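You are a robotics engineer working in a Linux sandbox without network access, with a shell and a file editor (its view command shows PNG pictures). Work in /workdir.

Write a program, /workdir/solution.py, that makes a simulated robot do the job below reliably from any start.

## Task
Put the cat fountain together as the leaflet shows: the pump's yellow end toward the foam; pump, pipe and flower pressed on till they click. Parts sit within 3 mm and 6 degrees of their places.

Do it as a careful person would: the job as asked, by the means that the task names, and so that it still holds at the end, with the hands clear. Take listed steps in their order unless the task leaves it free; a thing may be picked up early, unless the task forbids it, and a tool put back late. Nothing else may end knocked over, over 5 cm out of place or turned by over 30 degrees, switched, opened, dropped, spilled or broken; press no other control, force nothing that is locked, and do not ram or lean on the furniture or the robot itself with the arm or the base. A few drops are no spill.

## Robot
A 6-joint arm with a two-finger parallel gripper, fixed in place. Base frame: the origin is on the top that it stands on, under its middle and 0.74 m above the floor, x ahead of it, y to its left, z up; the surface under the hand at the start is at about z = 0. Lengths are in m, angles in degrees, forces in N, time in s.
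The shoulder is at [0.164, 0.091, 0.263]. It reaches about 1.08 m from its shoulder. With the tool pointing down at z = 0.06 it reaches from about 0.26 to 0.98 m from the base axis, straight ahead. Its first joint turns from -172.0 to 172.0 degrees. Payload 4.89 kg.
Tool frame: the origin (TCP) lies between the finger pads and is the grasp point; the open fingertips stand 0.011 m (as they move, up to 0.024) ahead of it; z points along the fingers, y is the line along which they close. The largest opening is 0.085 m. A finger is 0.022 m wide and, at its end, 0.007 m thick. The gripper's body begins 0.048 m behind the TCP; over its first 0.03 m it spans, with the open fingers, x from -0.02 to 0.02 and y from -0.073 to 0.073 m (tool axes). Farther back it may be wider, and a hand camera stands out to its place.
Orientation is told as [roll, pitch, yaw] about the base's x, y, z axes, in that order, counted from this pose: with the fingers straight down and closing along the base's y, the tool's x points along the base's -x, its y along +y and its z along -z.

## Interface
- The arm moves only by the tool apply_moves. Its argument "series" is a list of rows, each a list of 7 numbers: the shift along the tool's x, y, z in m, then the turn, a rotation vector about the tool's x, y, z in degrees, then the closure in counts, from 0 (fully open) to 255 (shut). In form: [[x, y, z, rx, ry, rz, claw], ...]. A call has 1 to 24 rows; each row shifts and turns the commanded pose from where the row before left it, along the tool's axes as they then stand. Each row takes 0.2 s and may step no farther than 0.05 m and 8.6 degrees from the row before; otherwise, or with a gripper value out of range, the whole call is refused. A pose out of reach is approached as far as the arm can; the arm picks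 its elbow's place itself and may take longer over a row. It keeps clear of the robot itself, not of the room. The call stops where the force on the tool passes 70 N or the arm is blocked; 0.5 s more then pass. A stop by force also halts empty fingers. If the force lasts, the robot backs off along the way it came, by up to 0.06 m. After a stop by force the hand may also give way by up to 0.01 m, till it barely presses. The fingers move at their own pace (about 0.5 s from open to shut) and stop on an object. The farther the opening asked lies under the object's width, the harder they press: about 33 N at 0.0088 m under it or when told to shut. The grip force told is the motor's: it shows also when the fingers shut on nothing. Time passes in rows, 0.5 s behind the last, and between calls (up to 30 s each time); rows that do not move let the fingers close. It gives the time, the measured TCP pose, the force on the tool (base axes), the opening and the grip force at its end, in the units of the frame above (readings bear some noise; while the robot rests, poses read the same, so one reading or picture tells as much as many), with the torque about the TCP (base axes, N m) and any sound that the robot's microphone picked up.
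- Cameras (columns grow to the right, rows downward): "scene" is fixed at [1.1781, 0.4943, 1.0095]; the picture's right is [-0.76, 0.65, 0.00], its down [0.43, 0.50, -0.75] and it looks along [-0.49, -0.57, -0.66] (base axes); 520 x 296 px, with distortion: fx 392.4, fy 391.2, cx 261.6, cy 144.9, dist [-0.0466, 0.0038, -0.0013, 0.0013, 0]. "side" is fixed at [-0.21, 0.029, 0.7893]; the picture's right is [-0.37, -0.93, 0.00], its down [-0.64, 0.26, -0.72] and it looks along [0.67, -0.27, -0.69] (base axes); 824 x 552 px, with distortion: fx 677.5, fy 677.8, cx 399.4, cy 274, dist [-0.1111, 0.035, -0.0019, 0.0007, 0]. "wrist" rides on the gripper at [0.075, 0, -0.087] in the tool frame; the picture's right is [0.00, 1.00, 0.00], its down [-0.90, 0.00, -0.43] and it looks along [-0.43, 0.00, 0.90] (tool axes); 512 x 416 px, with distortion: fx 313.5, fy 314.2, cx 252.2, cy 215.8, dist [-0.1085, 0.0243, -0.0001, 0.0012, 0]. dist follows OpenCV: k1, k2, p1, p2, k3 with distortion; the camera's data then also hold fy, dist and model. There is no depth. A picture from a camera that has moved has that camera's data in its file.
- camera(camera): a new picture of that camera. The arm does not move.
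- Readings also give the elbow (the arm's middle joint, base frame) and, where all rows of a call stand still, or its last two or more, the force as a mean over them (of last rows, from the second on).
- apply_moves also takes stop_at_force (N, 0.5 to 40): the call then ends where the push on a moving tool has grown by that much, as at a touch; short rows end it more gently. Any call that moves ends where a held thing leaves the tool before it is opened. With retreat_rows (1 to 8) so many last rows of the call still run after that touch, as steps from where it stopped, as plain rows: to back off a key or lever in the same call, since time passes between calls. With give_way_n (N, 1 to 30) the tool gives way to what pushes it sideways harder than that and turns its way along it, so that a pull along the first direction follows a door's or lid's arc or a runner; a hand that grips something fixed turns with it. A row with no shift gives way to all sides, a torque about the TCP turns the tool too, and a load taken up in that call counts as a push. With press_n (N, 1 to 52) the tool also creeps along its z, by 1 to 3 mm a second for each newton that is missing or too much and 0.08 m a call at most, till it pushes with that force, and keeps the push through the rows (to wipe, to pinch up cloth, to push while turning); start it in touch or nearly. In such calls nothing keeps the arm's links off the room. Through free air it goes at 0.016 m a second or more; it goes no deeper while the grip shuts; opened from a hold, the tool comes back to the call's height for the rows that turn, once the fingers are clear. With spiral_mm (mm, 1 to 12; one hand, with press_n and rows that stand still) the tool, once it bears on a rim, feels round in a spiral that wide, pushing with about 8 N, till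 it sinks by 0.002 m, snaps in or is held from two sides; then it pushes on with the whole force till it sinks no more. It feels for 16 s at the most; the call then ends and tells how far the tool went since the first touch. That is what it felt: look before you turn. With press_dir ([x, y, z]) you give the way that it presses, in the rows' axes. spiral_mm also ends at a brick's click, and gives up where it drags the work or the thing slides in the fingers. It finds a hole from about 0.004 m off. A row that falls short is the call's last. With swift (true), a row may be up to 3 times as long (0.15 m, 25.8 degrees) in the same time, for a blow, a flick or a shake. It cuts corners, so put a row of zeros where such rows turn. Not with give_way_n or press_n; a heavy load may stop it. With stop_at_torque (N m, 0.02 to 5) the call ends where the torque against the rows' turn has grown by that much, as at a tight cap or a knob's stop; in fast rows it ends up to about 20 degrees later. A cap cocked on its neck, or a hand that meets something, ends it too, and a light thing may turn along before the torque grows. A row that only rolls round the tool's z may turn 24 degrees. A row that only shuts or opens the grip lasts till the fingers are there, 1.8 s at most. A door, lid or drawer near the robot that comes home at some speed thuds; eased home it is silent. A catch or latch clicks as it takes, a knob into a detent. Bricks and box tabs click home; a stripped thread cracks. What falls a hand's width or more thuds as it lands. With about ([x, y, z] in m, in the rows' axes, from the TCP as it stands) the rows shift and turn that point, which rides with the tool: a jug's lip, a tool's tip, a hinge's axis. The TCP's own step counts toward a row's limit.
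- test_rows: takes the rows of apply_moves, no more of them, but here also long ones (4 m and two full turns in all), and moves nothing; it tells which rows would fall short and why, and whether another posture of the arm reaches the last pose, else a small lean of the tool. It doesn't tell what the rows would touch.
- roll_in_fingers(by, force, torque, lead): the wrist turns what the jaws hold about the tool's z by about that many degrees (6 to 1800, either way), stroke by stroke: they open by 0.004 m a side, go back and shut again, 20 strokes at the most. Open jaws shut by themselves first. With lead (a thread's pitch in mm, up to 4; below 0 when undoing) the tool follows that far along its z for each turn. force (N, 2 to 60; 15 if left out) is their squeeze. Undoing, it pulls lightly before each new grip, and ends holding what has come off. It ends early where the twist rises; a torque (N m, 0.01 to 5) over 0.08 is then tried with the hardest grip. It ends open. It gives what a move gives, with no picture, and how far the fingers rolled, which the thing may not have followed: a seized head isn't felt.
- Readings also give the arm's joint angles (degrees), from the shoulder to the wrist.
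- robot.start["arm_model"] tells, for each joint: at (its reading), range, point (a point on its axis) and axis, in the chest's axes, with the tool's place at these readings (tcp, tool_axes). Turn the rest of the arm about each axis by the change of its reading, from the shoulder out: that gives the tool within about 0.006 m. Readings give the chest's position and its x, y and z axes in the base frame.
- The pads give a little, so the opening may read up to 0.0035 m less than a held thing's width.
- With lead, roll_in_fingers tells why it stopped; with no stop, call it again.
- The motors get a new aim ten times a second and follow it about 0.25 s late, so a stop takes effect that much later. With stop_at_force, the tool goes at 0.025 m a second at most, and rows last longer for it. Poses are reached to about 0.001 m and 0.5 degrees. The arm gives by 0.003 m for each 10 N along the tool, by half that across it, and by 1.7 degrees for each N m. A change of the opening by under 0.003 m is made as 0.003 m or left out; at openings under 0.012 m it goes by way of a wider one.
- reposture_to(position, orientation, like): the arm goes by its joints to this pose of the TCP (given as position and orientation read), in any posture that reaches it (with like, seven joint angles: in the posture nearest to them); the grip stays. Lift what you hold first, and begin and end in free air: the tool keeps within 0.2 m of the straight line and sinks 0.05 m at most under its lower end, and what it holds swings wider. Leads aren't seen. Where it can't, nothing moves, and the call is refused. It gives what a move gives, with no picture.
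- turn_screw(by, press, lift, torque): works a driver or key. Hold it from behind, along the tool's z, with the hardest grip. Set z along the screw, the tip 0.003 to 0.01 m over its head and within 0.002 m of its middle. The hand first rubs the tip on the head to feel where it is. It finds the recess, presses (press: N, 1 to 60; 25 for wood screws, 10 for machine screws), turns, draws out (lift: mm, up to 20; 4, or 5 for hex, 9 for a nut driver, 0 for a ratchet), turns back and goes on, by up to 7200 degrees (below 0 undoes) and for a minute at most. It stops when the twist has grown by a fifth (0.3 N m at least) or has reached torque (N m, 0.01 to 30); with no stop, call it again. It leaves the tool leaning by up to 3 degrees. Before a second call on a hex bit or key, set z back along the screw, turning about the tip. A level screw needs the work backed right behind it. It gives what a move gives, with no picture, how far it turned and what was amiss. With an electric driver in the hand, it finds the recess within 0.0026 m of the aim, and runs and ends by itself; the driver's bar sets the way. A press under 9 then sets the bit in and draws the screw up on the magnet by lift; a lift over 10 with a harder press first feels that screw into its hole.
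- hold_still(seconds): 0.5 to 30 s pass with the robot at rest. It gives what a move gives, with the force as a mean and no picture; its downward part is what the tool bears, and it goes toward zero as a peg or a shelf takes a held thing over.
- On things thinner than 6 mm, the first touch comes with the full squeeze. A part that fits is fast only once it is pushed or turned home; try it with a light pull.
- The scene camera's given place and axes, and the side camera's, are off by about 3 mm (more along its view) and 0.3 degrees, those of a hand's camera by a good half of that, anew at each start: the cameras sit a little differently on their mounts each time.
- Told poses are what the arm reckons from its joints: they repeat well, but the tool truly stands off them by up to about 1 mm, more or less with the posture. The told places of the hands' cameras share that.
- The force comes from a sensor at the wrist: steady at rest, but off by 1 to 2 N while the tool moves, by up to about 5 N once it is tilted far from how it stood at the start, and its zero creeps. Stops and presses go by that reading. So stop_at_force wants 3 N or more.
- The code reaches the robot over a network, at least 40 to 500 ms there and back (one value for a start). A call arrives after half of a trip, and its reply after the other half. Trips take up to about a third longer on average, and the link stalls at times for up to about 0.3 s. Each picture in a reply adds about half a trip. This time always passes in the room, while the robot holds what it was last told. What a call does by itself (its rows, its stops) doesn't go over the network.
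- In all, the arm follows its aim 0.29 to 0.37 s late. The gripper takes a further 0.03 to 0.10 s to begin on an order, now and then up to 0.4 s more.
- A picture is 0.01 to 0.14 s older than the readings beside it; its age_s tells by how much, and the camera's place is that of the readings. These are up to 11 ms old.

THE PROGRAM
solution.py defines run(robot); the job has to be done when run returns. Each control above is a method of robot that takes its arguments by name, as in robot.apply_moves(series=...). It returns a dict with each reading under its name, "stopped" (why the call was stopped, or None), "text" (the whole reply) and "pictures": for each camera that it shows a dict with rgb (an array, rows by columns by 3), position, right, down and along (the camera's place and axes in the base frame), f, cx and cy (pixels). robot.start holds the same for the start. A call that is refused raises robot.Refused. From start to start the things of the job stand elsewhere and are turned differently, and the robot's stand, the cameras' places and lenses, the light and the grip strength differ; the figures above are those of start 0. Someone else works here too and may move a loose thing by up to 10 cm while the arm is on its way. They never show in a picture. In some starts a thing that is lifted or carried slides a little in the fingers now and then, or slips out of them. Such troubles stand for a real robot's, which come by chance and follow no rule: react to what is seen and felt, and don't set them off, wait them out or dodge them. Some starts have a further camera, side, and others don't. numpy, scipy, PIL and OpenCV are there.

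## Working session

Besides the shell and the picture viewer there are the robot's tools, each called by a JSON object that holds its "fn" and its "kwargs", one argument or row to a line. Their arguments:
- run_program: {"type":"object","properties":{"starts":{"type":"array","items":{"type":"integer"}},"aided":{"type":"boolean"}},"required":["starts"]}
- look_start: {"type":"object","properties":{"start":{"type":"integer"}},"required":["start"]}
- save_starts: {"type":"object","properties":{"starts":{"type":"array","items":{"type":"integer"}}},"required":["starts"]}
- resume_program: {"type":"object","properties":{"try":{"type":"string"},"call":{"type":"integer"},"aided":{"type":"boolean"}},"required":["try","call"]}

Start 0 reads:
time_s: 0.0
position: [0.4173, -0.2079, 0.3361]
orientation: [-0.1, 0.1, 0.0]
contact_force: [0.0, 0.0, 0.0]
ft_torque: [0.0, 0.0, 0.0]
grip_width: 0.0853
finger_force: 0.0
joint angles: [-49.0, -11.9, 0.0, 116.8, 104.9, 90.2, -49.0]
elbow: [0.008, 0.0711, 0.6789]
chest position: [-0.0001, 0.0001, 0.2631]
chest axes: [[1.0, -0.0002, 0.0], [0.0002, 1.0, 0.0], [0.0, 0.0, 1.0]]
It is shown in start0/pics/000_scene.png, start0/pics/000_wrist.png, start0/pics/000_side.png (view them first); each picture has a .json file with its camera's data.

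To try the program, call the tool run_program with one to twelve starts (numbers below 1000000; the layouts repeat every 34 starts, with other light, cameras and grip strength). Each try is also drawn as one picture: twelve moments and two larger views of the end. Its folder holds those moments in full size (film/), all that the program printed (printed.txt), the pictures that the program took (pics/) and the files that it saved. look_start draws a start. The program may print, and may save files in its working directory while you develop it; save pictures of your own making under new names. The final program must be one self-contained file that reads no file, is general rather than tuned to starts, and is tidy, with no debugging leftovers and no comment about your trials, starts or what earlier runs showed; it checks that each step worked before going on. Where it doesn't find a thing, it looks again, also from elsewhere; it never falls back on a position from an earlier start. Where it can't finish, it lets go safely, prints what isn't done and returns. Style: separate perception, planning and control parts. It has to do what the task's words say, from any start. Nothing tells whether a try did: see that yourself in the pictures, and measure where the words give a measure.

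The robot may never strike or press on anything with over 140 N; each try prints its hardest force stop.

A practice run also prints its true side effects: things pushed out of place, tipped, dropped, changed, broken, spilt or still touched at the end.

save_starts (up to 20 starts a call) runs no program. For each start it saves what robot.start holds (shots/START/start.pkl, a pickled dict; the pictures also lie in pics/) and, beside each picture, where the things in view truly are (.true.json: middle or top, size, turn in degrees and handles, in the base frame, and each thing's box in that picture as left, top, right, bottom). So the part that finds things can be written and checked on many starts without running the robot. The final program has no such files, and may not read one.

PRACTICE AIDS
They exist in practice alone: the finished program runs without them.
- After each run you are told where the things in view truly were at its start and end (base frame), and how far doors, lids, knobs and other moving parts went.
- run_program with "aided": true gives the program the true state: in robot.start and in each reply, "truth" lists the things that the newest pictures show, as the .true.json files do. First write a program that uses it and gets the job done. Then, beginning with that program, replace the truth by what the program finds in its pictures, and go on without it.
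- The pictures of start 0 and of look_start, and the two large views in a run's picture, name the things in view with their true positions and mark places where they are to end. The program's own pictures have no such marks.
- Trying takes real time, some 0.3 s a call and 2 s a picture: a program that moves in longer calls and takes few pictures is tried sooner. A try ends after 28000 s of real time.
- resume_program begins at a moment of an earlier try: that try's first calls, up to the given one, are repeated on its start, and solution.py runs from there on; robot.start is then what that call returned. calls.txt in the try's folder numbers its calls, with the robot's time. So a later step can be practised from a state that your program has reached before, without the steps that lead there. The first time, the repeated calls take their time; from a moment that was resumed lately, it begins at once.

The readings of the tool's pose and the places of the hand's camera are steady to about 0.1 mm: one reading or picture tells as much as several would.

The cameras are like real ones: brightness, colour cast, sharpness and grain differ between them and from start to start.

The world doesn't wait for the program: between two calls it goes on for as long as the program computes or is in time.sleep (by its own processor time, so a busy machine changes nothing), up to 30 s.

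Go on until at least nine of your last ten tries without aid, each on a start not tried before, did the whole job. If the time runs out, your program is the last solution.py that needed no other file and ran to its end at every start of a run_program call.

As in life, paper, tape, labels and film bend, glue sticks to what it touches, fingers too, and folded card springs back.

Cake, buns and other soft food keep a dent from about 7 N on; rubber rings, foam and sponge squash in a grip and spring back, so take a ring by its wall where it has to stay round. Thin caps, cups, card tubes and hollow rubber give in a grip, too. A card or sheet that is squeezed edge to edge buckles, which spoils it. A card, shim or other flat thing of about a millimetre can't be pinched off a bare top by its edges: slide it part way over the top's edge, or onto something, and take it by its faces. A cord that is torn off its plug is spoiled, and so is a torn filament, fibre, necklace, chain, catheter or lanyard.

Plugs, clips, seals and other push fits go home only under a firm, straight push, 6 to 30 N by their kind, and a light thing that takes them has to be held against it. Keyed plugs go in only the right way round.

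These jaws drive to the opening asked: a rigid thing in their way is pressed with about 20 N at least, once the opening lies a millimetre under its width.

```bash
cd /workdir; ls -laR . | head -50; cat start0/pics/*.json; nproc; free -g; python3 -c "import cv2, scipy, numpy; print(cv2.__version__, scipy.__version__, numpy.__version__)"; pip list 2>/dev/null
```

```text
.:
total 16
drwxr-xr-x  4 agent agent 4096 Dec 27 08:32 .
drwxr-xr-x 22 root  root  4096 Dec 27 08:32 ..
drwxr-xr-x  2 agent agent 4096 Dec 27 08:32 pics
drwxr-xr-x  3 agent agent 4096 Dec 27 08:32 start0

./pics:
total 8
drwxr-xr-x 2 agent agent 4096 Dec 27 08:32 .
drwxr-xr-x 4 agent agent 4096 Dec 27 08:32 ..

./start0:
total 12
drwxr-xr-x 3 agent agent 4096 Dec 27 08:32 .
drwxr-xr-x 4 agent agent 4096 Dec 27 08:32 ..
drwxr-xr-x 2 agent agent 4096 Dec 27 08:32 pics

./start0/pics:
total 1088
drwxr-xr-x 2 agent agent   4096 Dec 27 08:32 .
drwxr-xr-x 3 agent agent   4096 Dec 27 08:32 ..
-rw-r--r-- 1 agent agent    277 Jan  1  1970 000_scene.json
-rw-r--r-- 1 agent agent 262948 Jan  1  1970 000_scene.png
-rw-r--r-- 1 agent agent    274 Jan  1  1970 000_side.json
-rw-r--r-- 1 agent agent 548799 Jan  1  1970 000_side.png
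-rw-r--r-- 1 agent agent    276 Jan  1  1970 000_wrist.json
-rw-r--r-- 1 agent agent 276379 Jan  1  1970 000_wrist.png
{"position": [1.1781, 0.4943, 1.0095], "right": [-0.7607, 0.6491, 0.0], "down": [0.4306, 0.5045, -0.7484], "along": [-0.4858, -0.5693, -0.6633], "f": 392.4, "cx": 261.6, "cy": 144.9, "fy": 391.2, "dist": [-0.0466, 0.0038, -0.0013, 0.0013, 0], "model": "radial", "age_s": 0.066}{"position": [-0.21, 0.029, 0.7893], "right": [-0.3707, -0.9287, 0.0], "down": [-0.6442, 0.2571, -0.7204], "along": [0.669, -0.2671, -0.6936], "f": 677.5, "cx": 399.4, "cy": 274.0, "fy": 677.8, "dist": [-0.1111, 0.035, -0.0019, 0.0007, 0], "model": "radial", "age_s": 0.085}{"position": [0.3423, -0.2075, 0.4242], "right": [0.0011, 1.0, -0.001], "down": [0.9037, -0.0006, 0.4281], "along": [0.4281, -0.0014, -0.9037], "f": 313.5, "cx": 252.2, "cy": 215.8, "fy": 314.2, "dist": [-0.1085, 0.0243, -0.0001, 0.0012, 0], "model": "radial", "age_s": 0.079}2
               total        used        free      shared  buff/cache   available
Mem:               3           0           3           0           0           3
Swap:              0           0           0
4.12.0 1.16.1 2.3.5
```

View /workdir/start0/pics/000_scene.png

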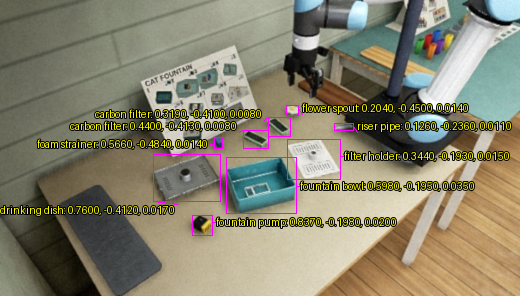

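View /workdir/start0/pics/000_wrist.png

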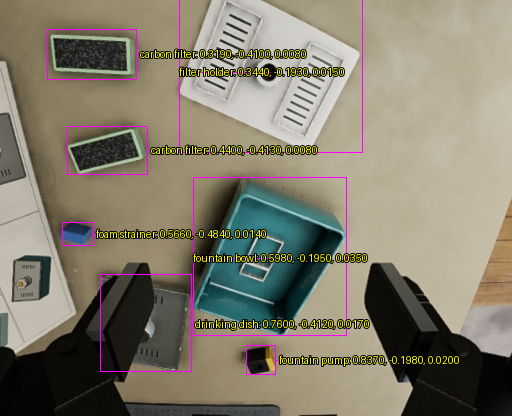

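View /workdir/start0/pics/000_side.png

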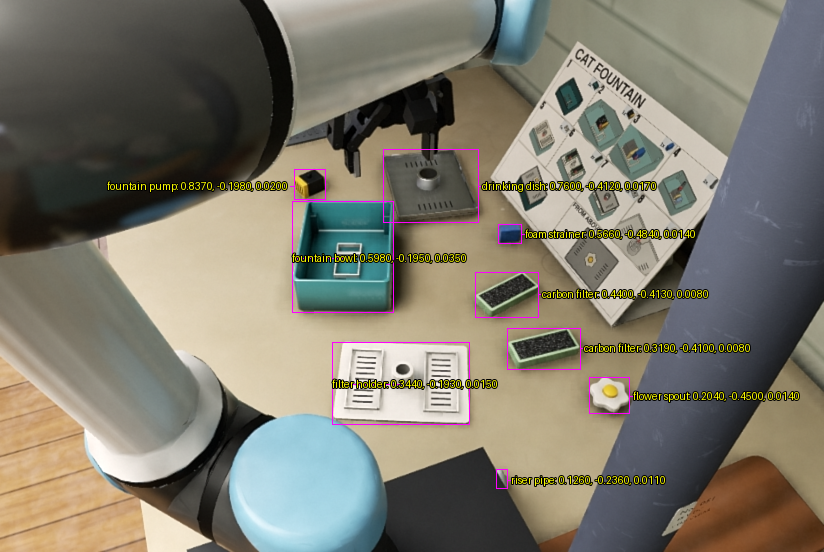

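{"fn": "save_starts", "kwargs": {
  "starts": [0,1,2,3,4,5,6,7,8,9,10,11,12,13,14,15,16,17,18,19]
}}

```text
shots/0: start.pkl, pics/000_scene.true.json, pics/000_wrist.true.json, pics/000_side.true.json
shots/1: start.pkl, pics/000_scene.true.json, pics/000_wrist.true.json, pics/000_side.true.json
shots/2: start.pkl, pics/000_scene.true.json, pics/000_wrist.true.json, pics/000_side.true.json
shots/3: start.pkl, pics/000_scene.true.json, pics/000_wrist.true.json, pics/000_side.true.json
shots/4: start.pkl, pics/000_scene.true.json, pics/000_wrist.true.json, pics/000_side.true.json
shots/5: start.pkl, pics/000_scene.true.json, pics/000_wrist.true.json, pics/000_side.true.json
shots/6: start.pkl, pics/000_scene.true.json, pics/000_wrist.true.json, pics/000_side.true.json
shots/7: start.pkl, pics/000_scene.true.json, pics/000_wrist.true.json, pics/000_side.true.json
shots/8: start.pkl, pics/000_scene.true.json, pics/000_wrist.true.json, pics/000_side.true.json
shots/9: start.pkl, pics/000_scene.true.json, pics/000_wrist.true.json, pics/000_side.true.json
shots/10: start.pkl, pics/000_scene.true.json, pics/000_wrist.true.json, pics/000_side.true.json
shots/11: start.pkl, pics/000_scene.true.json, pics/000_wrist.true.json, pics/000_side.true.json
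shots/12: start.pkl, pics/000_scene.true.json, pics/000_wrist.true.json, pics/000_side.true.json
shots/13: start.pkl, pics/000_scene.true.json, pics/000_wrist.true.json, pics/000_side.true.json
shots/14: start.pkl, pics/000_scene.true.json, pics/000_wrist.true.json, pics/000_side.true.json
shots/15: start.pkl, pics/000_scene.true.json, pics/000_wrist.true.json, pics/000_side.true.json
shots/16: start.pkl, pics/000_scene.true.json, pics/000_wrist.true.json, pics/000_side.true.json
shots/17: start.pkl, pics/000_scene.true.json, pics/000_wrist.true.json, pics/000_side.true.json
shots/18: start.pkl, pics/000_scene.true.json, pics/000_wrist.true.json, pics/000_side.true.json
shots/19: start.pkl, pics/000_scene.true.json, pics/000_wrist.true.json, pics/000_side.true.json
```

{"fn": "look_start", "kwargs": {
  "start": 1
}}

```text
time_s: 0.0
position: [0.0335, -0.5939, 0.2926]
orientation: [0.0, 0.0, -0.1]
contact_force: [0.0, 0.0, 0.0]
ft_torque: [0.0, 0.0, 0.0]
grip_width: 0.0852
finger_force: 0.0
joint angles: [-105.6, 15.3, 0.0, 95.3, 110.6, 90.0, -105.5]
elbow: [0.0369, -0.1099, 0.6729]
chest position: [-0.0002, 0.0, 0.2631]
chest axes: [[1.0, 0.0, 0.0], [0.0, 1.0, 0.0], [0.0, 0.0, 1.0]]
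pictures: runs/002_start1/pics/000_scene.png, runs/002_start1/pics/000_wrist.png, runs/002_start1/pics/000_side.png
```

{"fn": "save_starts", "kwargs": {
  "starts": [20,21,22,23,24,25,26,27,28,29,30,31,32,33]
}}

```text
shots/20: start.pkl, pics/000_scene.true.json, pics/000_wrist.true.json, pics/000_side.true.json
shots/21: start.pkl, pics/000_scene.true.json, pics/000_wrist.true.json, pics/000_side.true.json
shots/22: start.pkl, pics/000_scene.true.json, pics/000_wrist.true.json, pics/000_side.true.json
shots/23: start.pkl, pics/000_scene.true.json, pics/000_wrist.true.json, pics/000_side.true.json
shots/24: start.pkl, pics/000_scene.true.json, pics/000_wrist.true.json, pics/000_side.true.json
shots/25: start.pkl, pics/000_scene.true.json, pics/000_wrist.true.json, pics/000_side.true.json
shots/26: start.pkl, pics/000_scene.true.json, pics/000_wrist.true.json, pics/000_side.true.json
shots/27: start.pkl, pics/000_scene.true.json, pics/000_wrist.true.json, pics/000_side.true.json
shots/28: start.pkl, pics/000_scene.true.json, pics/000_wrist.true.json, pics/000_side.true.json
shots/29: start.pkl, pics/000_scene.true.json, pics/000_wrist.true.json, pics/000_side.true.json
shots/30: start.pkl, pics/000_scene.true.json, pics/000_wrist.true.json, pics/000_side.true.json
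shots/31: start.pkl, pics/000_scene.true.json, pics/000_wrist.true.json, pics/000_side.true.json
shots/32: start.pkl, pics/000_scene.true.json, pics/000_wrist.true.json, pics/000_side.true.json
shots/33: start.pkl, pics/000_scene.true.json, pics/000_wrist.true.json, pics/000_side.true.json
```

```bash
cd /workdir; cat shots/0/pics/000_scene.true.json; echo; python3 -c "
import pickle
d=pickle.load(open('shots/0/start.pkl','rb'))
for k,v in d.items():
    if k=='pictures':
        for c,p in v.items(): print(c,{a:(b if a!='rgb' else b.shape) for a,b in p.items()})
    else: print(k,v)
"
```

```text
{"time_s": 0.0, "things": [{"name": "fountain bowl", "centre": [0.598, -0.195, 0.035], "size": [0.2, 0.15, 0.07], "yaw": -23.0, "tilt": 0, "foot_top_z": [0.0, 0.07], "box": [226, 157, 296, 213]}, {"name": "foam strainer", "centre": [0.566, -0.484, 0.014], "size": [0.018, 0.036, 0.028], "yaw": 164.0, "tilt": 0, "foot_top_z": [0.0, 0.028], "box": [214, 137, 222, 148]}, {"name": "filter holder", "centre": [0.344, -0.193, 0.015], "size": [0.188, 0.138, 0.03], "yaw": 66.0, "tilt": 0, "foot_top_z": [0.0, 0.03], "box": [287, 139, 340, 179]}, {"name": "carbon filter", "centre": [0.44, -0.413, 0.008], "size": [0.042, 0.1, 0.016], "yaw": 12.0, "tilt": 0, "foot_top_z": [0.0, 0.016], "box": [243, 130, 268, 148]}, {"name": "carbon filter", "centre": [0.319, -0.41, 0.008], "size": [0.042, 0.1, 0.016], "yaw": -5.0, "tilt": 0, "foot_top_z": [0.0, 0.016], "box": [268, 117, 290, 136]}, {"name": "drinking dish", "centre": [0.76, -0.412, 0.017], "size": [0.2, 0.15, 0.034], "yaw": 168.0, "tilt": 0, "foot_top_z": [0.0, 0.034], "box": [153, 154, 220, 201]}, {"name": "fountain pump", "centre": [0.837, -0.198, 0.02], "size": [0.048, 0.036, 0.04], "yaw": 106.0, "tilt": 0, "foot_top_z": [0.0, 0.04], "box":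 [192, 215, 212, 235]}, {"name": "riser pipe", "centre": [0.126, -0.236, 0.011], "size": [0.024, 0.024, 0.075], "yaw": -27.0, "tilt": 93, "foot_top_z": [-0.003, 0.024], "box": [334, 123, 353, 130]}, {"name": "flower spout", "centre": [0.204, -0.45, 0.014], "size": [0.054, 0.054, 0.028], "yaw": -48.0, "tilt": 0, "foot_top_z": [0.0, 0.028], "box": [286, 105, 298, 115]}]}
stopped None
text time_s: 0.0
position: [0.4173, -0.2079, 0.3361]
orientation: [-0.1, 0.1, 0.0]
contact_force: [0.0, 0.0, 0.0]
ft_torque: [0.0, 0.0, 0.0]
grip_width: 0.0853
finger_force: 0.0
joint angles: [-49.0, -11.9, 0.0, 116.8, 104.9, 90.2, -49.0]
elbow: [0.008, 0.0711, 0.6789]
chest position: [-0.0001, 0.0001, 0.2631]
chest axes: [[1.0, -0.0002, 0.0], [0.0002, 1.0, 0.0], [0.0, 0.0, 1.0]]
time_s 0.0
position [0.4173, -0.2079, 0.3361]
orientation [-0.1, 0.1, 0.0]
contact_force [0.0, 0.0, 0.0]
ft_torque [0.0, 0.0, 0.0]
grip_width 0.0853
finger_force 0.0
joint angles [-49.0, -11.9, 0.0, 116.8, 104.9, 90.2, -49.0]
elbow [0.008, 0.0711, 0.6789]
chest position [-0.0001, 0.0001, 0.2631]
chest axes [[1.0, -0.0002, 0.0], [0.0002, 1.0, 0.0], [0.0, 0.0, 1.0]]
scene {'position': array([1.1781, 0.4943, 1.0095]), 'right': array([-0.7607,  0.6491,  0.    ]), 'down': array([ 0.4306,  0.5045, -0.7484]), 'along': array([-0.4858, -0.5693, -0.6633]), 'f': 392.4, 'cx': 261.6, 'cy': 144.9, 'fy': 391.2, 'dist': array([-0.0466,  0.0038, -0.0013,  0.0013,  0.    ]), 'model': 'radial', 'age_s': 0.066, 'rgb': (296, 520, 3)}
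wrist {'position': array([ 0.3423, -0.2075,  0.4242]), 'right': array([ 0.0011,  1.    , -0.001 ]), 'down': array([ 9.037e-01, -6.000e-04,  4.281e-01]), 'along': array([ 0.4281, -0.0014, -0.9037]), 'f': 313.5, 'cx': 252.2, 'cy': 215.8, 'fy': 314.2, 'dist': array([-1.085e-01,  2.430e-02, -1.000e-04,  1.200e-03,  0.000e+00]), 'model': 'radial', 'age_s': 0.079, 'rgb': (416, 512, 3)}
side {'position': array([-0.21  ,  0.029 ,  0.7893]), 'right': array([-0.3707, -0.9287,  0.    ]), 'down': array([-0.6442,  0.2571, -0.7204]), 'along': array([ 0.669 , -0.2671, -0.6936]), 'f': 677.5, 'cx': 399.4, 'cy': 274.0, 'fy': 677.8, 'dist': array([-0.1111,  0.035 , -0.0019,  0.0007,  0.    ]), 'model': 'radial', 'age_s': 0.085, 'rgb': (552, 824, 3)}
arm_model {'at': [-48.97, -11.89, 0.0, 116.77, 104.87, 90.17, -48.96], 'range': [[-170.0, 170.0], [-95.0, 112.0], [0.0, 0.0], [2.0, 164.0], [-66.0, 273.0], [-170.0, 170.0], [-175.0, 175.0]], 'point': [[0.06, 0.0, 0.0], [0.1641, 0.0906, 0.0], [0.1641, 0.0906, 0.0], [0.0078, 0.0706, 0.4159], [0.2565, -0.2152, 0.3152], [0.3523, -0.1318, 0.3152], [0.4177, -0.2074, 0.2152]], 'axis': [[0.0, 0.0, 1.0], [0.7544, 0.6564, 0.0], [0.0, 0.0, 0.0], [0.7544, 0.6564, 0.0], [-0.7544, -0.6564, 0.0], [-0.6564, 0.7544, 0.0003], [-0.0024, -0.0017, -1.0]], 'slides': [False, False, False, False, False, False, False], 'tcp': [0.4174, -0.2077, 0.0732], 'tool_axes': [[-1.0, 0.0003, 0.0024], [0.0003, 1.0, -0.0017], [-0.0024, -0.0017, -1.0]]}
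```

View /workdir/runs/002_start1/pics/000_scene.png

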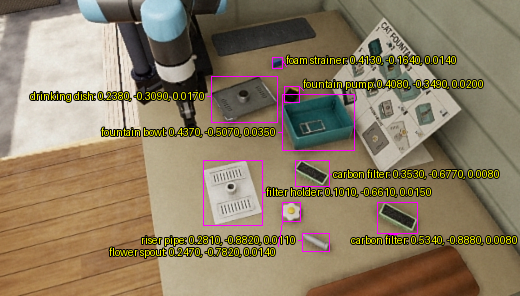

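View /workdir/runs/002_start1/pics/000_wrist.png

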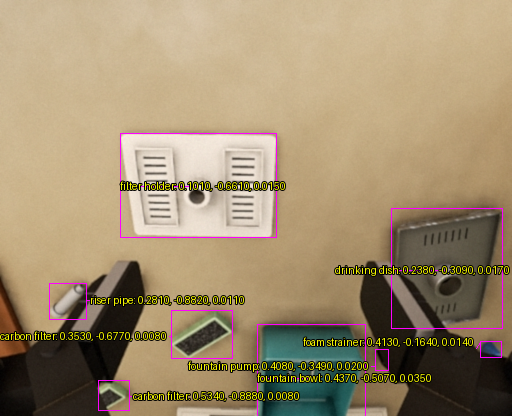

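View /workdir/runs/002_start1/pics/000_side.png

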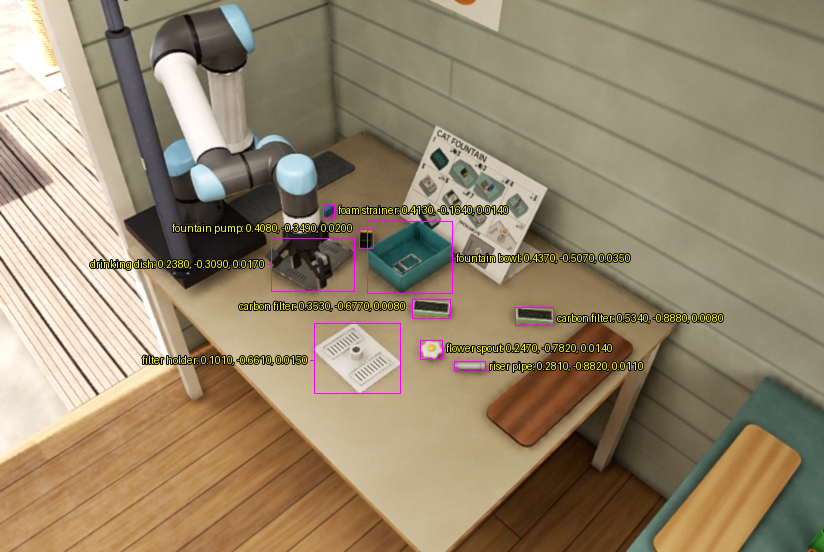

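```bash
cd /workdir; mkdir -p dev; cat > dev/common.py <<'E'
import json,pickle,glob,numpy as np
def truth(s):
    out=[]
    for f in sorted(glob.glob(f'/workdir/shots/{s}/pics/*.true.json')):
        for t in json.load(open(f))['things']:
            if not any(o['name']==t['name'] and o['centre']==t['centre'] for o in out): out.append(t)
    return out
def start(s): return pickle.load(open(f'/workdir/shots/{s}/start.pkl','rb'))
E
cd dev; python3 -c "
from common import *
for s in range(34):
    d=start(s); T=truth(s)
    print('---',s,d['position'],d['orientation'],d['joint angles'],[(c,d[c]['rgb'].shape[:2],round(d[c]['f'])) for c in ('scene','side','wrist') if c in d],len(T))
    for t in sorted(T,key=lambda t:t['name']): print('    ',t['name'],t['centre'],t['size'],t['yaw'],t['tilt'],'r=%.2f'%np.hypot(*t['centre'][:2]))
" > layouts.txt; head -120 layouts.txt; grep -e --- layouts.txt; grep -v -e --- layouts.txt | sed 's/\[[^]]*\]//' | awk '{print $1,$2,$3,$4,$5}' | sort | uniq -c
```

```text
--- 0 [0.4173, -0.2079, 0.3361] [-0.1, 0.1, 0.0] [-49.0, -11.9, 0.0, 116.8, 104.9, 90.2, -49.0] [] 9
     carbon filter [0.44, -0.413, 0.008] [0.042, 0.1, 0.016] 12.0 0 r=0.60
     carbon filter [0.319, -0.41, 0.008] [0.042, 0.1, 0.016] -5.0 0 r=0.52
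     drinking dish [0.76, -0.412, 0.017] [0.2, 0.15, 0.034] 168.0 0 r=0.86
     filter holder [0.344, -0.193, 0.015] [0.188, 0.138, 0.03] 66.0 0 r=0.39
     flower spout [0.204, -0.45, 0.014] [0.054, 0.054, 0.028] -48.0 0 r=0.49
     foam strainer [0.566, -0.484, 0.014] [0.018, 0.036, 0.028] 164.0 0 r=0.74
     fountain bowl [0.598, -0.195, 0.035] [0.2, 0.15, 0.07] -23.0 0 r=0.63
     fountain pump [0.837, -0.198, 0.02] [0.048, 0.036, 0.04] 106.0 0 r=0.86
     riser pipe [0.126, -0.236, 0.011] [0.024, 0.024, 0.075] -27.0 93 r=0.27
--- 1 [0.0335, -0.5939, 0.2926] [0.0, 0.0, -0.1] [-105.6, 15.3, 0.0, 95.3, 110.6, 90.0, -105.5] [] 9
     carbon filter [0.534, -0.888, 0.008] [0.042, 0.1, 0.016] -140.0 0 r=1.04
     carbon filter [0.353, -0.677, 0.008] [0.042, 0.1, 0.016] -141.0 0 r=0.76
     drinking dish [0.238, -0.309, 0.017] [0.2, 0.15, 0.034] -170.0 0 r=0.39
     filter holder [0.101, -0.661, 0.015] [0.188, 0.138, 0.03] -91.0 0 r=0.67
     flower spout [0.247, -0.782, 0.014] [0.054, 0.054, 0.028] -85.0 0 r=0.82
     foam strainer [0.413, -0.164, 0.014] [0.018, 0.036, 0.028] -80.0 0 r=0.44
     fountain bowl [0.437, -0.507, 0.035] [0.2, 0.15, 0.07] 178.0 0 r=0.67
     fountain pump [0.408, -0.349, 0.02] [0.048, 0.036, 0.04] 42.0 0 r=0.54
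     riser pipe [0.281, -0.882, 0.011] [0.024, 0.024, 0.075] 133.0 93 r=0.93
--- 2 [0.319, -0.336, 0.268] [-0.1, 0.0, 0.1] [-70.7, -6.5, 0.0, 123.1, 116.6, 90.1, -70.9] [] 10
     carbon filter [0.32, -0.602, 0.008] [0.042, 0.1, 0.016] -172.0 0 r=0.68
     carbon filter [0.497, -0.63, 0.008] [0.042, 0.1, 0.016] 4.0 0 r=0.80
     drinking dish [0.418, -0.169, 0.017] [0.2, 0.15, 0.034] 163.0 0 r=0.45
     filter holder [0.152, -0.649, 0.015] [0.188, 0.138, 0.03] 46.0 0 r=0.67
     flower spout [0.458, -0.758, 0.014] [0.054, 0.054, 0.028] 130.0 0 r=0.89
     foam strainer [0.45, -0.007, 0.014] [0.018, 0.036, 0.028] 66.0 0 r=0.45
     fountain bowl [0.36, -0.399, 0.035] [0.2, 0.15, 0.07] 10.0 0 r=0.54
     fountain pump [0.161, -0.327, 0.02] [0.048, 0.036, 0.04] -63.0 0 r=0.36
     leaflet [0.649, -0.503, 0.133] [0.42, 0.193, 0.265] -95.0 0 r=0.82
     riser pipe [0.351, -0.728, 0.011] [0.024, 0.024, 0.075] 25.0 93 r=0.81
--- 3 [0.4399, -0.2888, 0.3297] [0.0, 0.1, -0.1] [-53.5, -2.2, 0.0, 109.4, 107.1, 90.1, -53.5] [] 10
     carbon filter [0.378, -0.43, 0.008] [0.042, 0.1, 0.016] 172.0 0 r=0.57
     carbon filter [0.549, -0.396, 0.008] [0.042, 0.1, 0.016] 116.0 0 r=0.68
     drinking dish [0.722, -0.39, 0.017] [0.2, 0.15, 0.034] 86.0 0 r=0.82
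     filter holder [0.277, -0.268, 0.015] [0.188, 0.138, 0.03] 171.0 0 r=0.39
     flower spout [0.229, -0.48, 0.014] [0.054, 0.054, 0.028] -79.0 0 r=0.53
     foam strainer [0.937, -0.117, 0.014] [0.018, 0.036, 0.028] 71.0 0 r=0.94
     fountain bowl [0.519, -0.172, 0.035] [0.2, 0.15, 0.07] -86.0 0 r=0.55
     fountain pump [0.834, -0.216, 0.02] [0.048, 0.036, 0.04] -132.0 0 r=0.86
     leaflet [0.514, -0.624, 0.133] [0.42, 0.193, 0.265] 178.0 0 r=0.81
     riser pipe [0.291, -0.082, 0.011] [0.024, 0.024, 0.075] 55.0 93 r=0.30
--- 4 [0.5411, -0.3125, 0.3441] [0.1, 0.0, 0.0] [-46.5, 10.5, 0.0, 93.4, 103.9, 90.0, -46.5] [] 10
     carbon filter [0.452, -0.514, 0.008] [0.042, 0.1, 0.016] 82.0 0 r=0.68
     carbon filter [0.271, -0.457, 0.008] [0.042, 0.1, 0.016] -114.0 0 r=0.53
     drinking dish [0.632, -0.385, 0.017] [0.2, 0.15, 0.034] 7.0 0 r=0.74
     filter holder [0.304, -0.272, 0.015] [0.188, 0.138, 0.03] -76.0 0 r=0.41
     flower spout [0.161, -0.529, 0.014] [0.054, 0.054, 0.028] 104.0 0 r=0.55
     foam strainer [0.724, -0.192, 0.014] [0.018, 0.036, 0.028] -13.0 0 r=0.75
     fountain bowl [0.532, -0.185, 0.035] [0.2, 0.15, 0.07] -4.0 0 r=0.56
     fountain pump [0.935, -0.352, 0.02] [0.048, 0.036, 0.04] -112.0 0 r=1.00
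     leaflet [0.529, -0.668, 0.133] [0.42, 0.193, 0.265] 180.0 0 r=0.85
     riser pipe [0.16, -0.265, 0.011] [0.024, 0.024, 0.075] -105.0 93 r=0.31
--- 5 [-0.027, 0.4945, 0.2804] [0.0, 0.0, 0.0] [84.5, 3.8, 0.0, 111.0, 114.8, 90.0, 84.5] [] 9
     carbon filter [0.467, 0.352, 0.008] [0.042, 0.1, 0.016] 11.0 0 r=0.58
     carbon filter [0.478, 0.164, 0.008] [0.042, 0.1, 0.016] 71.0 0 r=0.51
     drinking dish [0.406, 0.648, 0.017] [0.2, 0.15, 0.034] 120.0 0 r=0.76
     filter holder [0.299, 0.224, 0.015] [0.188, 0.138, 0.03] -75.0 0 r=0.37
     flower spout [0.375, 0.059, 0.014] [0.054, 0.054, 0.028] -155.0 0 r=0.38
     foam strainer [0.343, 0.911, 0.014] [0.018, 0.036, 0.028] -75.0 0 r=0.97
     fountain bowl [0.147, 0.562, 0.035] [0.2, 0.15, 0.07] 28.0 0 r=0.58
     fountain pump [0.264, 0.846, 0.02] [0.048, 0.036, 0.04] 56.0 0 r=0.89
     riser pipe [0.127, 0.231, 0.011] [0.024, 0.024, 0.075] 74.0 93 r=0.26
--- 6 [0.1931, -0.5571, 0.29] [-0.1, 0.1, 0.0] [-90.1, 12.6, 0.0, 99.2, 111.9, 90.1, -90.0] [] 11
     carbon filter [0.495, -0.234, 0.008] [0.042, 0.1, 0.016] -180.0 0 r=0.55
     carbon filter [0.439, -0.399, 0.008] [0.042, 0.1, 0.016] 45.0 0 r=0.59
     drinking dish [0.88, -0.451, 0.017] [0.2, 0.15, 0.034] 112.0 0 r=0.99
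     filter holder [0.265, -0.244, 0.015] [0.188, 0.138, 0.03] 177.0 0 r=0.36
     flower spout [0.1, -0.312, 0.014] [0.054, 0.054, 0.028] -100.0 0 r=0.33
     foam strainer [0.79, -0.171, 0.014] [0.018, 0.036, 0.028] 46.0 0 r=0.81
     fountain bowl [0.65, -0.112, 0.035] [0.2, 0.15, 0.07] 87.0 0 r=0.66
     fountain pump [0.847, -0.283, 0.02] [0.048, 0.036, 0.04] 154.0 0 r=0.89
     leaflet [0.54, -0.596, 0.133] [0.42, 0.193, 0.265] -179.0 0 r=0.80
     long oak board [-0.02, -0.37, 0.008] [0.14, 0.44, 0.015] 179.0 0 r=0.37
     riser pipe [0.477, -0.14, 0.011] [0.024, 0.024, 0.075] -5.0 93 r=0.50
--- 7 [0.5808, -0.0463, 0.3245] [0.0, 0.0, 0.0] [-20.0, 4.4, 0.0, 103.5, 107.8, 90.0, -20.0] [] 9
     carbon filter [0.45, -0.39, 0.008] [0.042, 0.1, 0.016] -76.0 0 r=0.60
     carbon filter [0.186, -0.433, 0.008] [0.042, 0.1, 0.016] 99.0 0 r=0.47
     drinking dish [0.717, -0.377, 0.017] [0.2, 0.15, 0.034] 4.0 0 r=0.81
     filter holder [0.31, -0.226, 0.015] [0.188, 0.138, 0.03] 91.0 0 r=0.38
     flower spout [0.16, -0.286, 0.014] [0.054, 0.054, 0.028] -166.0 0 r=0.33
     foam strainer [0.696, -0.258, 0.014] [0.018, 0.036, 0.028] -31.0 0 r=0.74
     fountain bowl [0.563, -0.2, 0.035] [0.2, 0.15, 0.07] -180.0 0 r=0.60
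     fountain pump [0.9, -0.2, 0.02] [0.048, 0.036, 0.04] -35.0 0 r=0.92
     riser pipe [0.313, -0.531, 0.011] [0.024, 0.024, 0.075] -167.0 93 r=0.62
--- 8 [0.3797, 0.2233, 0.311] [0.0, -0.1, 0.0] [14.8, -14.5, 0.0, 122.6, 108.1, 90.0, 14.9] [] 11
     carbon filter [0.657, -0.086, 0.008] [0.042, 0.1, 0.016] 140.0 0 r=0.66
     carbon filter [0.895, -0.287, 0.008] [0.042, 0.1, 0.016] 158.0 0 r=0.94
     drinking dish [0.39, 0.117, 0.017] [0.2, 0.15, 0.034] -145.0 0 r=0.41
     filter holder [0.595, -0.323, 0.015] [0.188, 0.138, 0.03] -37.0 0 r=0.68
     flower spout [0.891, -0.088, 0.014] [0.054, 0.054, 0.028] 75.0 0 r=0.90
     foam strainer [0.382, 0.313, 0.014] [0.018, 0.036, 0.028] 169.0 0 r=0.49
     fountain bowl [0.44, -0.139, 0.035] [0.2, 0.15, 0.07] 63.0 0 r=0.46
     fountain pump [0.485, 0.316, 0.02] [0.048, 0.036, 0.04] -79.0 0 r=0.58
     leaflet [0.759, 0.165, 0.133] [0.42, 0.193, 0.265] -52.0 0 r=0.78
     ribbed drying mat [0.205, 0.389, 0.003] [0.15, 0.44, 0.006] -44.0 0 r=0.44
     riser pipe [0.725, -0.186, 0.011] [0.024, 0.024, 0.075] -61.0 93 r=0.75
--- 9 [0.4614, 0.0269, 0.3424] [0.0, 0.0, 0.0] [-15.6, -13.9, 0.0, 117.4, 103.5, 90.0, -15.6] [] 9
     carbon filter [0.31, -0.396, 0.008] [0.042, 0.1, 0.016] 132.0 0 r=0.50
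     carbon filter [0.228, -0.516, 0.008] [0.042, 0.1, 0.016] 58.0 0 r=0.56
     drinking dish [0.787, -0.47, 0.017] [0.2, 0.15, 0.034] -106.0 0 r=0.92
     filter holder [0.333, -0.201, 0.015] [0.188, 0.138, 0.03] -60.0 0 r=0.39
     flower spout [0.43, -0.397, 0.014] [0.054, 0.054, 0.028] -148.0 0 r=0.59
     foam strainer [0.825, -0.194, 0.014] [0.018, 0.036, 0.028] 177.0 0 r=0.85
     fountain bowl [0.567, -0.265, 0.035] [0.2, 0.15, 0.07] -90.0 0 r=0.63
     fountain pump [0.595, -0.454, 0.02] [0.048, 0.036, 0.04] -102.0 0 r=0.75
     riser pipe [0.126, -0.341, 0.011] [0.024, 0.024, 0.075] -37.0 93 r=0.36
--- 10 [0.5872, -0.2074, 0.2534] [0.0, 0.0, 0.0] [-35.1, 14.0, 0.0, 103.4, 117.3, 90.0, -35.1] [] 10
     carbon filter [0.497, 0.201, 0.008] [0.042, 0.1, 0.016] 41.0 0 r=0.54
     carbon filter [0.755, -0.106, 0.008] [0.042, 0.1, 0.016] -69.0 0 r=0.76
     drinking dish [0.183, 0.199, 0.017] [0.2, 0.15, 0.034] -63.0 0 r=0.27
     filter holder [0.486, -0.183, 0.015] [0.188, 0.138, 0.03] 46.0 0 r=0.52
     flower spout [0.604, 0.071, 0.014] [0.054, 0.054, 0.028] -71.0 0 r=0.61
     foam strainer [0.312, 0.336, 0.014] [0.018, 0.036, 0.028] 100.0 0 r=0.46
     fountain bowl [0.354, 0.042, 0.035] [0.2, 0.15, 0.07] -45.0 0 r=0.36
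     fountain pump [0.128, 0.377, 0.02] [0.048, 0.036, 0.04] 146.0 0 r=0.40
     long oak board [0.841, -0.248, 0.008] [0.14, 0.44, 0.015] -46.0 0 r=0.88
     riser pipe [0.593, -0.071, 0.011] [0.024, 0.024, 0.075] 178.0 93 r=0.60
--- 11 [0.4448, -0.0649, 0.3483] [0.0, 0.0, 0.0] [-29.6, -16.0, 0.0, 117.9, 102.0, 90.0, -29.6] [] 9
     carbon filter [0.414, -0.402, 0.008] [0.042, 0.1, 0.016] 43.0 0 r=0.58
--- 0 [0.4173, -0.2079, 0.3361] [-0.1, 0.1, 0.0] [-49.0, -11.9, 0.0, 116.8, 104.9, 90.2, -49.0] [] 9
--- 1 [0.0335, -0.5939, 0.2926] [0.0, 0.0, -0.1] [-105.6, 15.3, 0.0, 95.3, 110.6, 90.0, -105.5] [] 9
--- 2 [0.319, -0.336, 0.268] [-0.1, 0.0, 0.1] [-70.7, -6.5, 0.0, 123.1, 116.6, 90.1, -70.9] [] 10
--- 3 [0.4399, -0.2888, 0.3297] [0.0, 0.1, -0.1] [-53.5, -2.2, 0.0, 109.4, 107.1, 90.1, -53.5] [] 10
--- 4 [0.5411, -0.3125, 0.3441] [0.1, 0.0, 0.0] [-46.5, 10.5, 0.0, 93.4, 103.9, 90.0, -46.5] [] 10
--- 5 [-0.027, 0.4945, 0.2804] [0.0, 0.0, 0.0] [84.5, 3.8, 0.0, 111.0, 114.8, 90.0, 84.5] [] 9
--- 6 [0.1931, -0.5571, 0.29] [-0.1, 0.1, 0.0] [-90.1, 12.6, 0.0, 99.2, 111.9, 90.1, -90.0] [] 11
--- 7 [0.5808, -0.0463, 0.3245] [0.0, 0.0, 0.0] [-20.0, 4.4, 0.0, 103.5, 107.8, 90.0, -20.0] [] 9
--- 8 [0.3797, 0.2233, 0.311] [0.0, -0.1, 0.0] [14.8, -14.5, 0.0, 122.6, 108.1, 90.0, 14.9] [] 11
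--- 9 [0.4614, 0.0269, 0.3424] [0.0, 0.0, 0.0] [-15.6, -13.9, 0.0, 117.4, 103.5, 90.0, -15.6] [] 9
--- 10 [0.5872, -0.2074, 0.2534] [0.0, 0.0, 0.0] [-35.1, 14.0, 0.0, 103.4, 117.3, 90.0, -35.1] [] 10
--- 11 [0.4448, -0.0649, 0.3483] [0.0, 0.0, 0.0] [-29.6, -16.0, 0.0, 117.9, 102.0, 90.0, -29.6] [] 9
--- 12 [0.3881, -0.435, 0.3002] [-0.1, 0.0, 0.1] [-67.2, 8.4, 0.0, 102.7, 111.2, 90.0, -67.2] [] 10
--- 13 [0.533, -0.1425, 0.2755] [0.0, -0.1, 0.0] [-32.5, 2.9, 0.0, 112.8, 115.8, 90.0, -32.5] [] 9
--- 14 [0.1159, -0.5863, 0.2576] [0.0, -0.1, 0.0] [-97.7, 16.5, 0.0, 99.3, 115.8, 89.9, -97.7] [] 9
--- 15 [0.3466, -0.2646, 0.3313] [0.0, 0.0, -0.1] [-62.8, -15.4, 0.0, 120.1, 104.7, 90.0, -62.7] [] 10
--- 16 [0.3494, -0.3817, 0.2771] [0.0, 0.0, 0.0] [-69.1, 0.8, 0.0, 114.7, 115.5, 90.0, -69.1] [] 10
--- 17 [0.4982, -0.1253, 0.2827] [0.0, -0.1, 0.0] [-33.1, -2.9, 0.0, 117.4, 114.6, 90.0, -33.0] [] 9
--- 18 [0.3848, -0.3314, 0.3615] [0.0, 0.0, 0.1] [-62.4, -5.2, 0.0, 107.4, 102.2, 90.0, -62.5] [] 9
--- 19 [-0.1377, -0.7632, 0.3071] [0.1, 0.0, 0.1] [-114.3, 42.3, 0.0, 51.8, 94.0, 90.0, -114.4] [] 9
--- 20 [0.2645, -0.3634, 0.3556] [0.0, 0.0, 0.0] [-79.4, -12.0, 0.0, 113.9, 101.9, 90.0, -79.4] [] 9
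--- 21 [0.3599, -0.2692, 0.3242] [0.0, 0.0, 0.0] [-61.4, -13.1, 0.0, 119.5, 106.4, 90.0, -61.4] [] 9
--- 22 [0.152, -0.5277, 0.3326] [0.0, 0.0, 0.0] [-94.6, 5.8, 0.0, 100.7, 106.5, 90.0, -94.6] [] 9
--- 23 [0.5032, 0.2277, 0.2792] [0.0, 0.0, 0.0] [11.6, 3.3, 0.0, 111.7, 115.1, 90.0, 11.6] [] 9
--- 24 [0.2472, -0.4051, 0.3416] [-0.1, 0.0, 0.0] [-82.7, -7.2, 0.0, 112.2, 105.1, 90.0, -82.7] [] 10
--- 25 [0.3852, -0.3533, 0.2878] [0.0, 0.0, 0.0] [-63.6, 0.4, 0.0, 113.4, 113.7, 90.0, -63.6] [] 10
--- 26 [0.5529, -0.1959, 0.2739] [-0.1, 0.0, 0.0] [-36.3, 8.0, 0.0, 107.4, 115.4, 90.0, -36.3] [] 10
--- 27 [0.4379, -0.3684, 0.3008] [-0.1, 0.0, 0.0] [-59.0, 6.1, 0.0, 105.2, 111.4, 90.0, -59.0] [] 10
--- 28 [0.5342, -0.3158, 0.2882] [0.0, 0.0, 0.0] [-47.3, 12.3, 0.0, 99.8, 112.2, 90.0, -47.3] [] 10
--- 29 [0.2312, -0.4877, 0.2662] [0.1, 0.0, -0.1] [-85.7, 6.7, 0.0, 110.1, 116.7, 90.0, -85.6] [] 9
--- 30 [0.4575, -0.2941, 0.2563] [0.0, 0.0, 0.0] [-52.2, 4.4, 0.0, 114.4, 118.8, 90.0, -52.2] [] 10
--- 31 [0.5364, -0.0504, 0.2991] [0.0, -0.1, 0.0] [-22.3, -0.5, 0.0, 112.5, 112.1, 90.0, -22.3] [] 10
--- 32 [-0.1809, -0.7548, 0.353] [-0.1, 0.0, 0.0] [-117.5, 42.9, 0.0, 44.1, 87.1, 90.0, -117.4] [] 9
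--- 33 [0.499, -0.265, 0.277] [0.0, 0.0, 0.0] [-46.3, 5.4, 0.0, 109.8, 115.3, 90.0, -46.2] [] 10
     68 carbon filter [0.042, 0.1, 0.016]
     34 drinking dish [0.2, 0.15, 0.034]
     34 filter holder [0.188, 0.138, 0.03]
     34 flower spout [0.054, 0.054, 0.028]
     34 foam strainer [0.018, 0.036, 0.028]
     34 fountain bowl [0.2, 0.15, 0.07]
     34 fountain pump [0.048, 0.036, 0.04]
      1 leaflet [0.42, 0.193, 0.265] -138.0
      4 leaflet [0.42, 0.193, 0.265] -179.0
      1 leaflet [0.42, 0.193, 0.265] -180.0
      1 leaflet [0.42, 0.193, 0.265] -52.0
      1 leaflet [0.42, 0.193, 0.265] -89.0
      1 leaflet [0.42, 0.193, 0.265] -95.0
      3 leaflet [0.42, 0.193, 0.265] 178.0
      2 leaflet [0.42, 0.193, 0.265] 179.0
      1 leaflet [0.42, 0.193, 0.265] 180.0
      3 long oak board [0.14, 0.44,
      1 ribbed drying mat [0.15, 0.44,
     34 riser pipe [0.024, 0.024, 0.075]
```

```bash
cd /workdir/dev; python3 -c "
from common import *
import cv2
for k in range(3):
  ims=[]
  for s in range(k*12,k*12+12):
    if s<34:
        im=start(s)['scene']['rgb'][:,:,::-1].copy(); im=cv2.resize(im,(520,296)); cv2.putText(im,str(s),(5,20),0,0.7,(0,0,255),2)
    else: im=np.zeros((296,520,3),np.uint8)
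    ims.append(im)
  cv2.imwrite(f'sheet{k}.png',np.vstack([np.hstack(ims[i*3:i*3+3]) for i in range(4)]))
"
```

```text
Traceback (most recent call last):
  File "<string>", line 8, in <module>
    im=start(s)['scene']['rgb'][:,:,::-1].copy(); im=cv2.resize(im,(520,296)); cv2.putText(im,str(s),(5,20),0,0.7,(0,0,255),2)
       ~~~~~~~~^^^^^^^^^
KeyError: 'scene'
```

```bash
cd /workdir/dev; python3 -c "
from common import *
import cv2
for s in range(34):
    d=start(s)['pictures']; print(s,[(c,d[c]['rgb'].shape[:2],round(d[c]['f']),np.round(d[c]['position'],2).tolist()) for c in d])
for k in range(3):
  ims=[]
  for s in range(k*12,k*12+12):
    if s<34:
        im=start(s)['pictures']['scene']['rgb'][:,:,::-1].copy(); im=cv2.resize(im,(520,296)); cv2.putText(im,str(s),(5,20),0,0.7,(0,0,255),2)
    else: im=np.zeros((296,520,3),np.uint8)
    ims.append(im)
  cv2.imwrite(f'sheet{k}.png',np.vstack([np.hstack(ims[i*3:i*3+3]) for i in range(4)]))
"; sed -n 120,400p layouts.txt | cut -c1-90 | awk '{print}' | grep -v -e '^---' | awk '{print $1,$2,$NF}' | sort -k1,2 -k3 | awk '{k=$1" "$2; a[k]=a[k]" "substr($3,3)} END{for(k in a) print k,a[k]}'
```

```text
0 [('scene', (296, 520), 392, [1.18, 0.49, 1.01]), ('wrist', (416, 512), 314, [0.34, -0.21, 0.42]), ('side', (552, 824), 678, [-0.21, 0.03, 0.79])]
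1 [('scene', (296, 520), 341, [0.04, -1.15, 0.92]), ('wrist', (416, 512), 314, [-0.04, -0.59, 0.38]), ('side', (552, 824), 678, [-0.57, -1.52, 1.35])]
2 [('scene', (296, 520), 329, [-0.35, -0.93, 0.71]), ('wrist', (416, 512), 314, [0.24, -0.34, 0.36]), ('side', (552, 824), 678, [-0.81, -1.36, 1.11])]
3 [('scene', (296, 520), 302, [1.02, 0.16, 0.87]), ('wrist', (416, 512), 314, [0.36, -0.29, 0.42]), ('side', (552, 824), 678, [1.56, 0.61, 1.23])]
4 [('scene', (296, 520), 374, [1.04, 0.24, 0.85]), ('wrist', (416, 512), 314, [0.47, -0.31, 0.43]), ('side', (552, 824), 678, [1.54, 0.75, 1.15])]
5 [('scene', (296, 520), 392, [-0.44, 1.27, 0.96]), ('wrist', (416, 512), 314, [-0.1, 0.49, 0.37]), ('side', (552, 824), 678, [-0.91, 1.83, 1.5])]
6 [('scene', (296, 520), 391, [1.23, 0.2, 0.85]), ('wrist', (416, 512), 314, [0.12, -0.56, 0.38]), ('side', (552, 824), 478, [1.12, -0.37, 1.05])]
7 [('scene', (296, 520), 273, [1.06, -0.12, 0.95]), ('wrist', (416, 512), 314, [0.51, -0.05, 0.41]), ('side', (552, 824), 623, [-0.2, -0.43, 1.23])]
8 [('scene', (296, 520), 346, [0.43, -0.88, 0.78]), ('wrist', (416, 512), 314, [0.3, 0.22, 0.4]), ('side', (552, 824), 678, [0.89, -1.42, 1.24])]
9 [('scene', (296, 520), 336, [-0.27, -0.31, 0.82]), ('wrist', (416, 512), 314, [0.39, 0.03, 0.43]), ('side', (552, 824), 678, [-0.89, 0.22, 1.12])]
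10 [('scene', (296, 520), 283, [0.2, 0.64, 0.88]), ('wrist', (416, 512), 314, [0.51, -0.21, 0.34]), ('side', (552, 824), 678, [-0.5, 0.16, 1.14])]
11 [('scene', (296, 520), 392, [1.02, 0.18, 1.0]), ('wrist', (416, 512), 314, [0.37, -0.06, 0.44]), ('side', (552, 824), 598, [-0.01, -0.48, 1.0])]
12 [('scene', (296, 520), 304, [1.06, -0.08, 0.85]), ('wrist', (416, 512), 314, [0.31, -0.44, 0.39]), ('side', (552, 824), 678, [1.63, 0.62, 1.0])]
13 [('scene', (296, 520), 392, [1.52, -0.27, 0.97]), ('wrist', (416, 512), 314, [0.46, -0.14, 0.36]), ('side', (552, 824), 594, [1.27, 0.5, 0.81])]
14 [('scene', (296, 520), 288, [0.67, -1.07, 0.84]), ('wrist', (416, 512), 314, [0.04, -0.59, 0.35]), ('side', (552, 824), 583, [-0.08, -1.07, 0.84])]
15 [('scene', (296, 520), 392, [1.16, 0.25, 0.67]), ('wrist', (416, 512), 314, [0.27, -0.26, 0.42]), ('side', (552, 824), 678, [1.65, 0.58, 1.14])]
16 [('scene', (296, 520), 309, [1.06, -0.07, 0.93]), ('wrist', (416, 512), 314, [0.27, -0.38, 0.36]), ('side', (552, 824), 544, [0.29, -0.64, 0.93])]
17 [('scene', (296, 520), 383, [1.09, 0.28, 0.74]), ('wrist', (416, 512), 314, [0.42, -0.12, 0.37]), ('side', (552, 824), 678, [-0.19, 0.08, 0.74])]
18 [('scene', (296, 520), 392, [0.68, -0.94, 0.97]), ('wrist', (416, 512), 314, [0.31, -0.33, 0.45]), ('side', (552, 824), 678, [1.25, -0.4, 0.97])]
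19 [('scene', (296, 520), 360, [0.02, -1.2, 0.88]), ('wrist', (416, 512), 314, [-0.21, -0.76, 0.39]), ('side', (552, 824), 448, [0.66, 0.03, 0.88])]
20 [('scene', (296, 520), 306, [-0.21, -1.02, 0.93]), ('wrist', (416, 512), 314, [0.19, -0.36, 0.44]), ('side', (552, 824), 512, [0.45, -1.12, 0.95])]
21 [('scene', (296, 520), 285, [0.88, 0.2, 0.93]), ('wrist', (416, 512), 314, [0.28, -0.27, 0.41]), ('side', (552, 824), 553, [1.15, -0.44, 0.8])]
22 [('scene', (296, 520), 392, [-0.27, -1.73, 1.19]), ('wrist', (416, 512), 314, [0.08, -0.53, 0.42]), ('side', (552, 824), 511, [0.0, -1.2, 0.74])]
23 [('scene', (296, 520), 392, [0.68, 1.0, 0.75]), ('wrist', (416, 512), 314, [0.43, 0.23, 0.37]), ('side', (552, 824), 634, [0.37, -0.54, 1.25])]
24 [('scene', (296, 520), 300, [1.04, 0.04, 0.94]), ('wrist', (416, 512), 314, [0.17, -0.4, 0.43]), ('side', (552, 824), 492, [0.98, -0.59, 0.94])]
25 [('scene', (296, 520), 304, [1.1, 0.08, 0.87]), ('wrist', (416, 512), 314, [0.31, -0.35, 0.38]), ('side', (552, 824), 678, [1.54, 0.36, 1.41])]
26 [('scene', (296, 520), 392, [1.08, 0.38, 0.69]), ('wrist', (416, 512), 314, [0.48, -0.2, 0.36]), ('side', (552, 824), 678, [1.53, 0.84, 1.07])]
27 [('scene', (296, 520), 392, [-0.2, -1.57, 1.0]), ('wrist', (416, 512), 314, [0.36, -0.37, 0.39]), ('side', (552, 824), 678, [-0.8, -1.55, 1.23])]
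28 [('scene', (296, 520), 392, [1.42, 0.34, 1.02]), ('wrist', (416, 512), 314, [0.46, -0.32, 0.38]), ('side', (552, 824), 547, [-0.25, -0.34, 0.81])]
29 [('scene', (296, 520), 392, [-0.13, -1.35, 0.95]), ('wrist', (416, 512), 314, [0.16, -0.49, 0.35]), ('side', (552, 824), 678, [-0.45, -2.16, 1.25])]
30 [('scene', (296, 520), 392, [1.43, 0.49, 0.83]), ('wrist', (416, 512), 314, [0.38, -0.29, 0.34]), ('side', (552, 824), 605, [-0.32, -0.49, 0.66])]
31 [('scene', (296, 520), 392, [0.76, 0.87, 1.22]), ('wrist', (416, 512), 314, [0.46, -0.05, 0.39]), ('side', (552, 824), 492, [1.0, 0.39, 0.94])]
32 [('scene', (296, 520), 344, [-0.2, -1.19, 0.67]), ('wrist', (416, 512), 314, [-0.26, -0.75, 0.44]), ('side', (552, 824), 678, [-0.48, -1.72, 1.11])]
33 [('scene', (296, 520), 385, [1.14, -0.04, 0.85]), ('wrist', (416, 512), 314, [0.42, -0.26, 0.36]), ('side', (552, 824), 559, [-0.15, -0.5, 0.85])]
leaflet [0.541,  0.84
leaflet [0.494,  0.81
leaflet [0.588,  0.90
leaflet [0.467,  0.82
drinking dish  0.32 0.32 0.33 0.40 0.43 0.50 0.51 0.55 0.58 0.71 0.72 0.76 0.79 0.82 0.83 0.83 0.85 0.85 0.88 0.90 0.90 0.91 1.04
leaflet [0.543,  0.77
foam strainer  0.30 0.30 0.37 0.41 0.41 0.46 0.58 0.58 0.59 0.66 0.75 0.80 0.80 0.83 0.83 0.85 0.86 0.92 0.94 0.95 0.95 1.04 1.06
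long oak  0.37
leaflet [0.446,  0.76
riser pipe  0.24 0.25 0.33 0.34 0.34 0.37 0.38 0.39 0.42 0.43 0.44 0.49 0.53 0.56 0.61 0.64 0.73 0.74 0.83 0.84 0.88 1.01 1.03
flower spout  0.33 0.33 0.38 0.40 0.41 0.42 0.46 0.47 0.49 0.50 0.56 0.57 0.59 0.61 0.62 0.66 0.74 0.75 0.75 0.82 0.85 0.94 0.96
leaflet [0.804,  0.81
leaflet [0.552,  0.84
leaflet [0.502,  0.83
fountain pump  0.35 0.40 0.42 0.53 0.55 0.56 0.58 0.62 0.63 0.67 0.70 0.71 0.73 0.76 0.76 0.82 0.83 0.85 0.97 0.98 0.98 0.99 1.03
fountain bowl  0.35 0.42 0.42 0.46 0.51 0.52 0.53 0.56 0.56 0.56 0.57 0.58 0.58 0.58 0.60 0.60 0.61 0.61 0.62 0.63 0.66 0.68 0.75
filter holder  0.33 0.33 0.34 0.34 0.34 0.35 0.35 0.36 0.36 0.37 0.38 0.40 0.42 0.48 0.50 0.60 0.69 0.69 0.73 0.74 0.78 0.80 0.81
leaflet [0.682,  0.85
carbon filter  0.41 0.45 0.45 0.47 0.48 0.51 0.51 0.51 0.52 0.53 0.53 0.54 0.55 0.56 0.57 0.57 0.58 0.58 0.59 0.59 0.59 0.59 0.61 0.62 0.63 0.64 0.64 0.65 0.65 0.66 0.67 0.69 0.71 0.72 0.73 0.73 0.76 0.77 0.83 0.90 0.91 0.92 0.94 0.96 1.03 1.03
```

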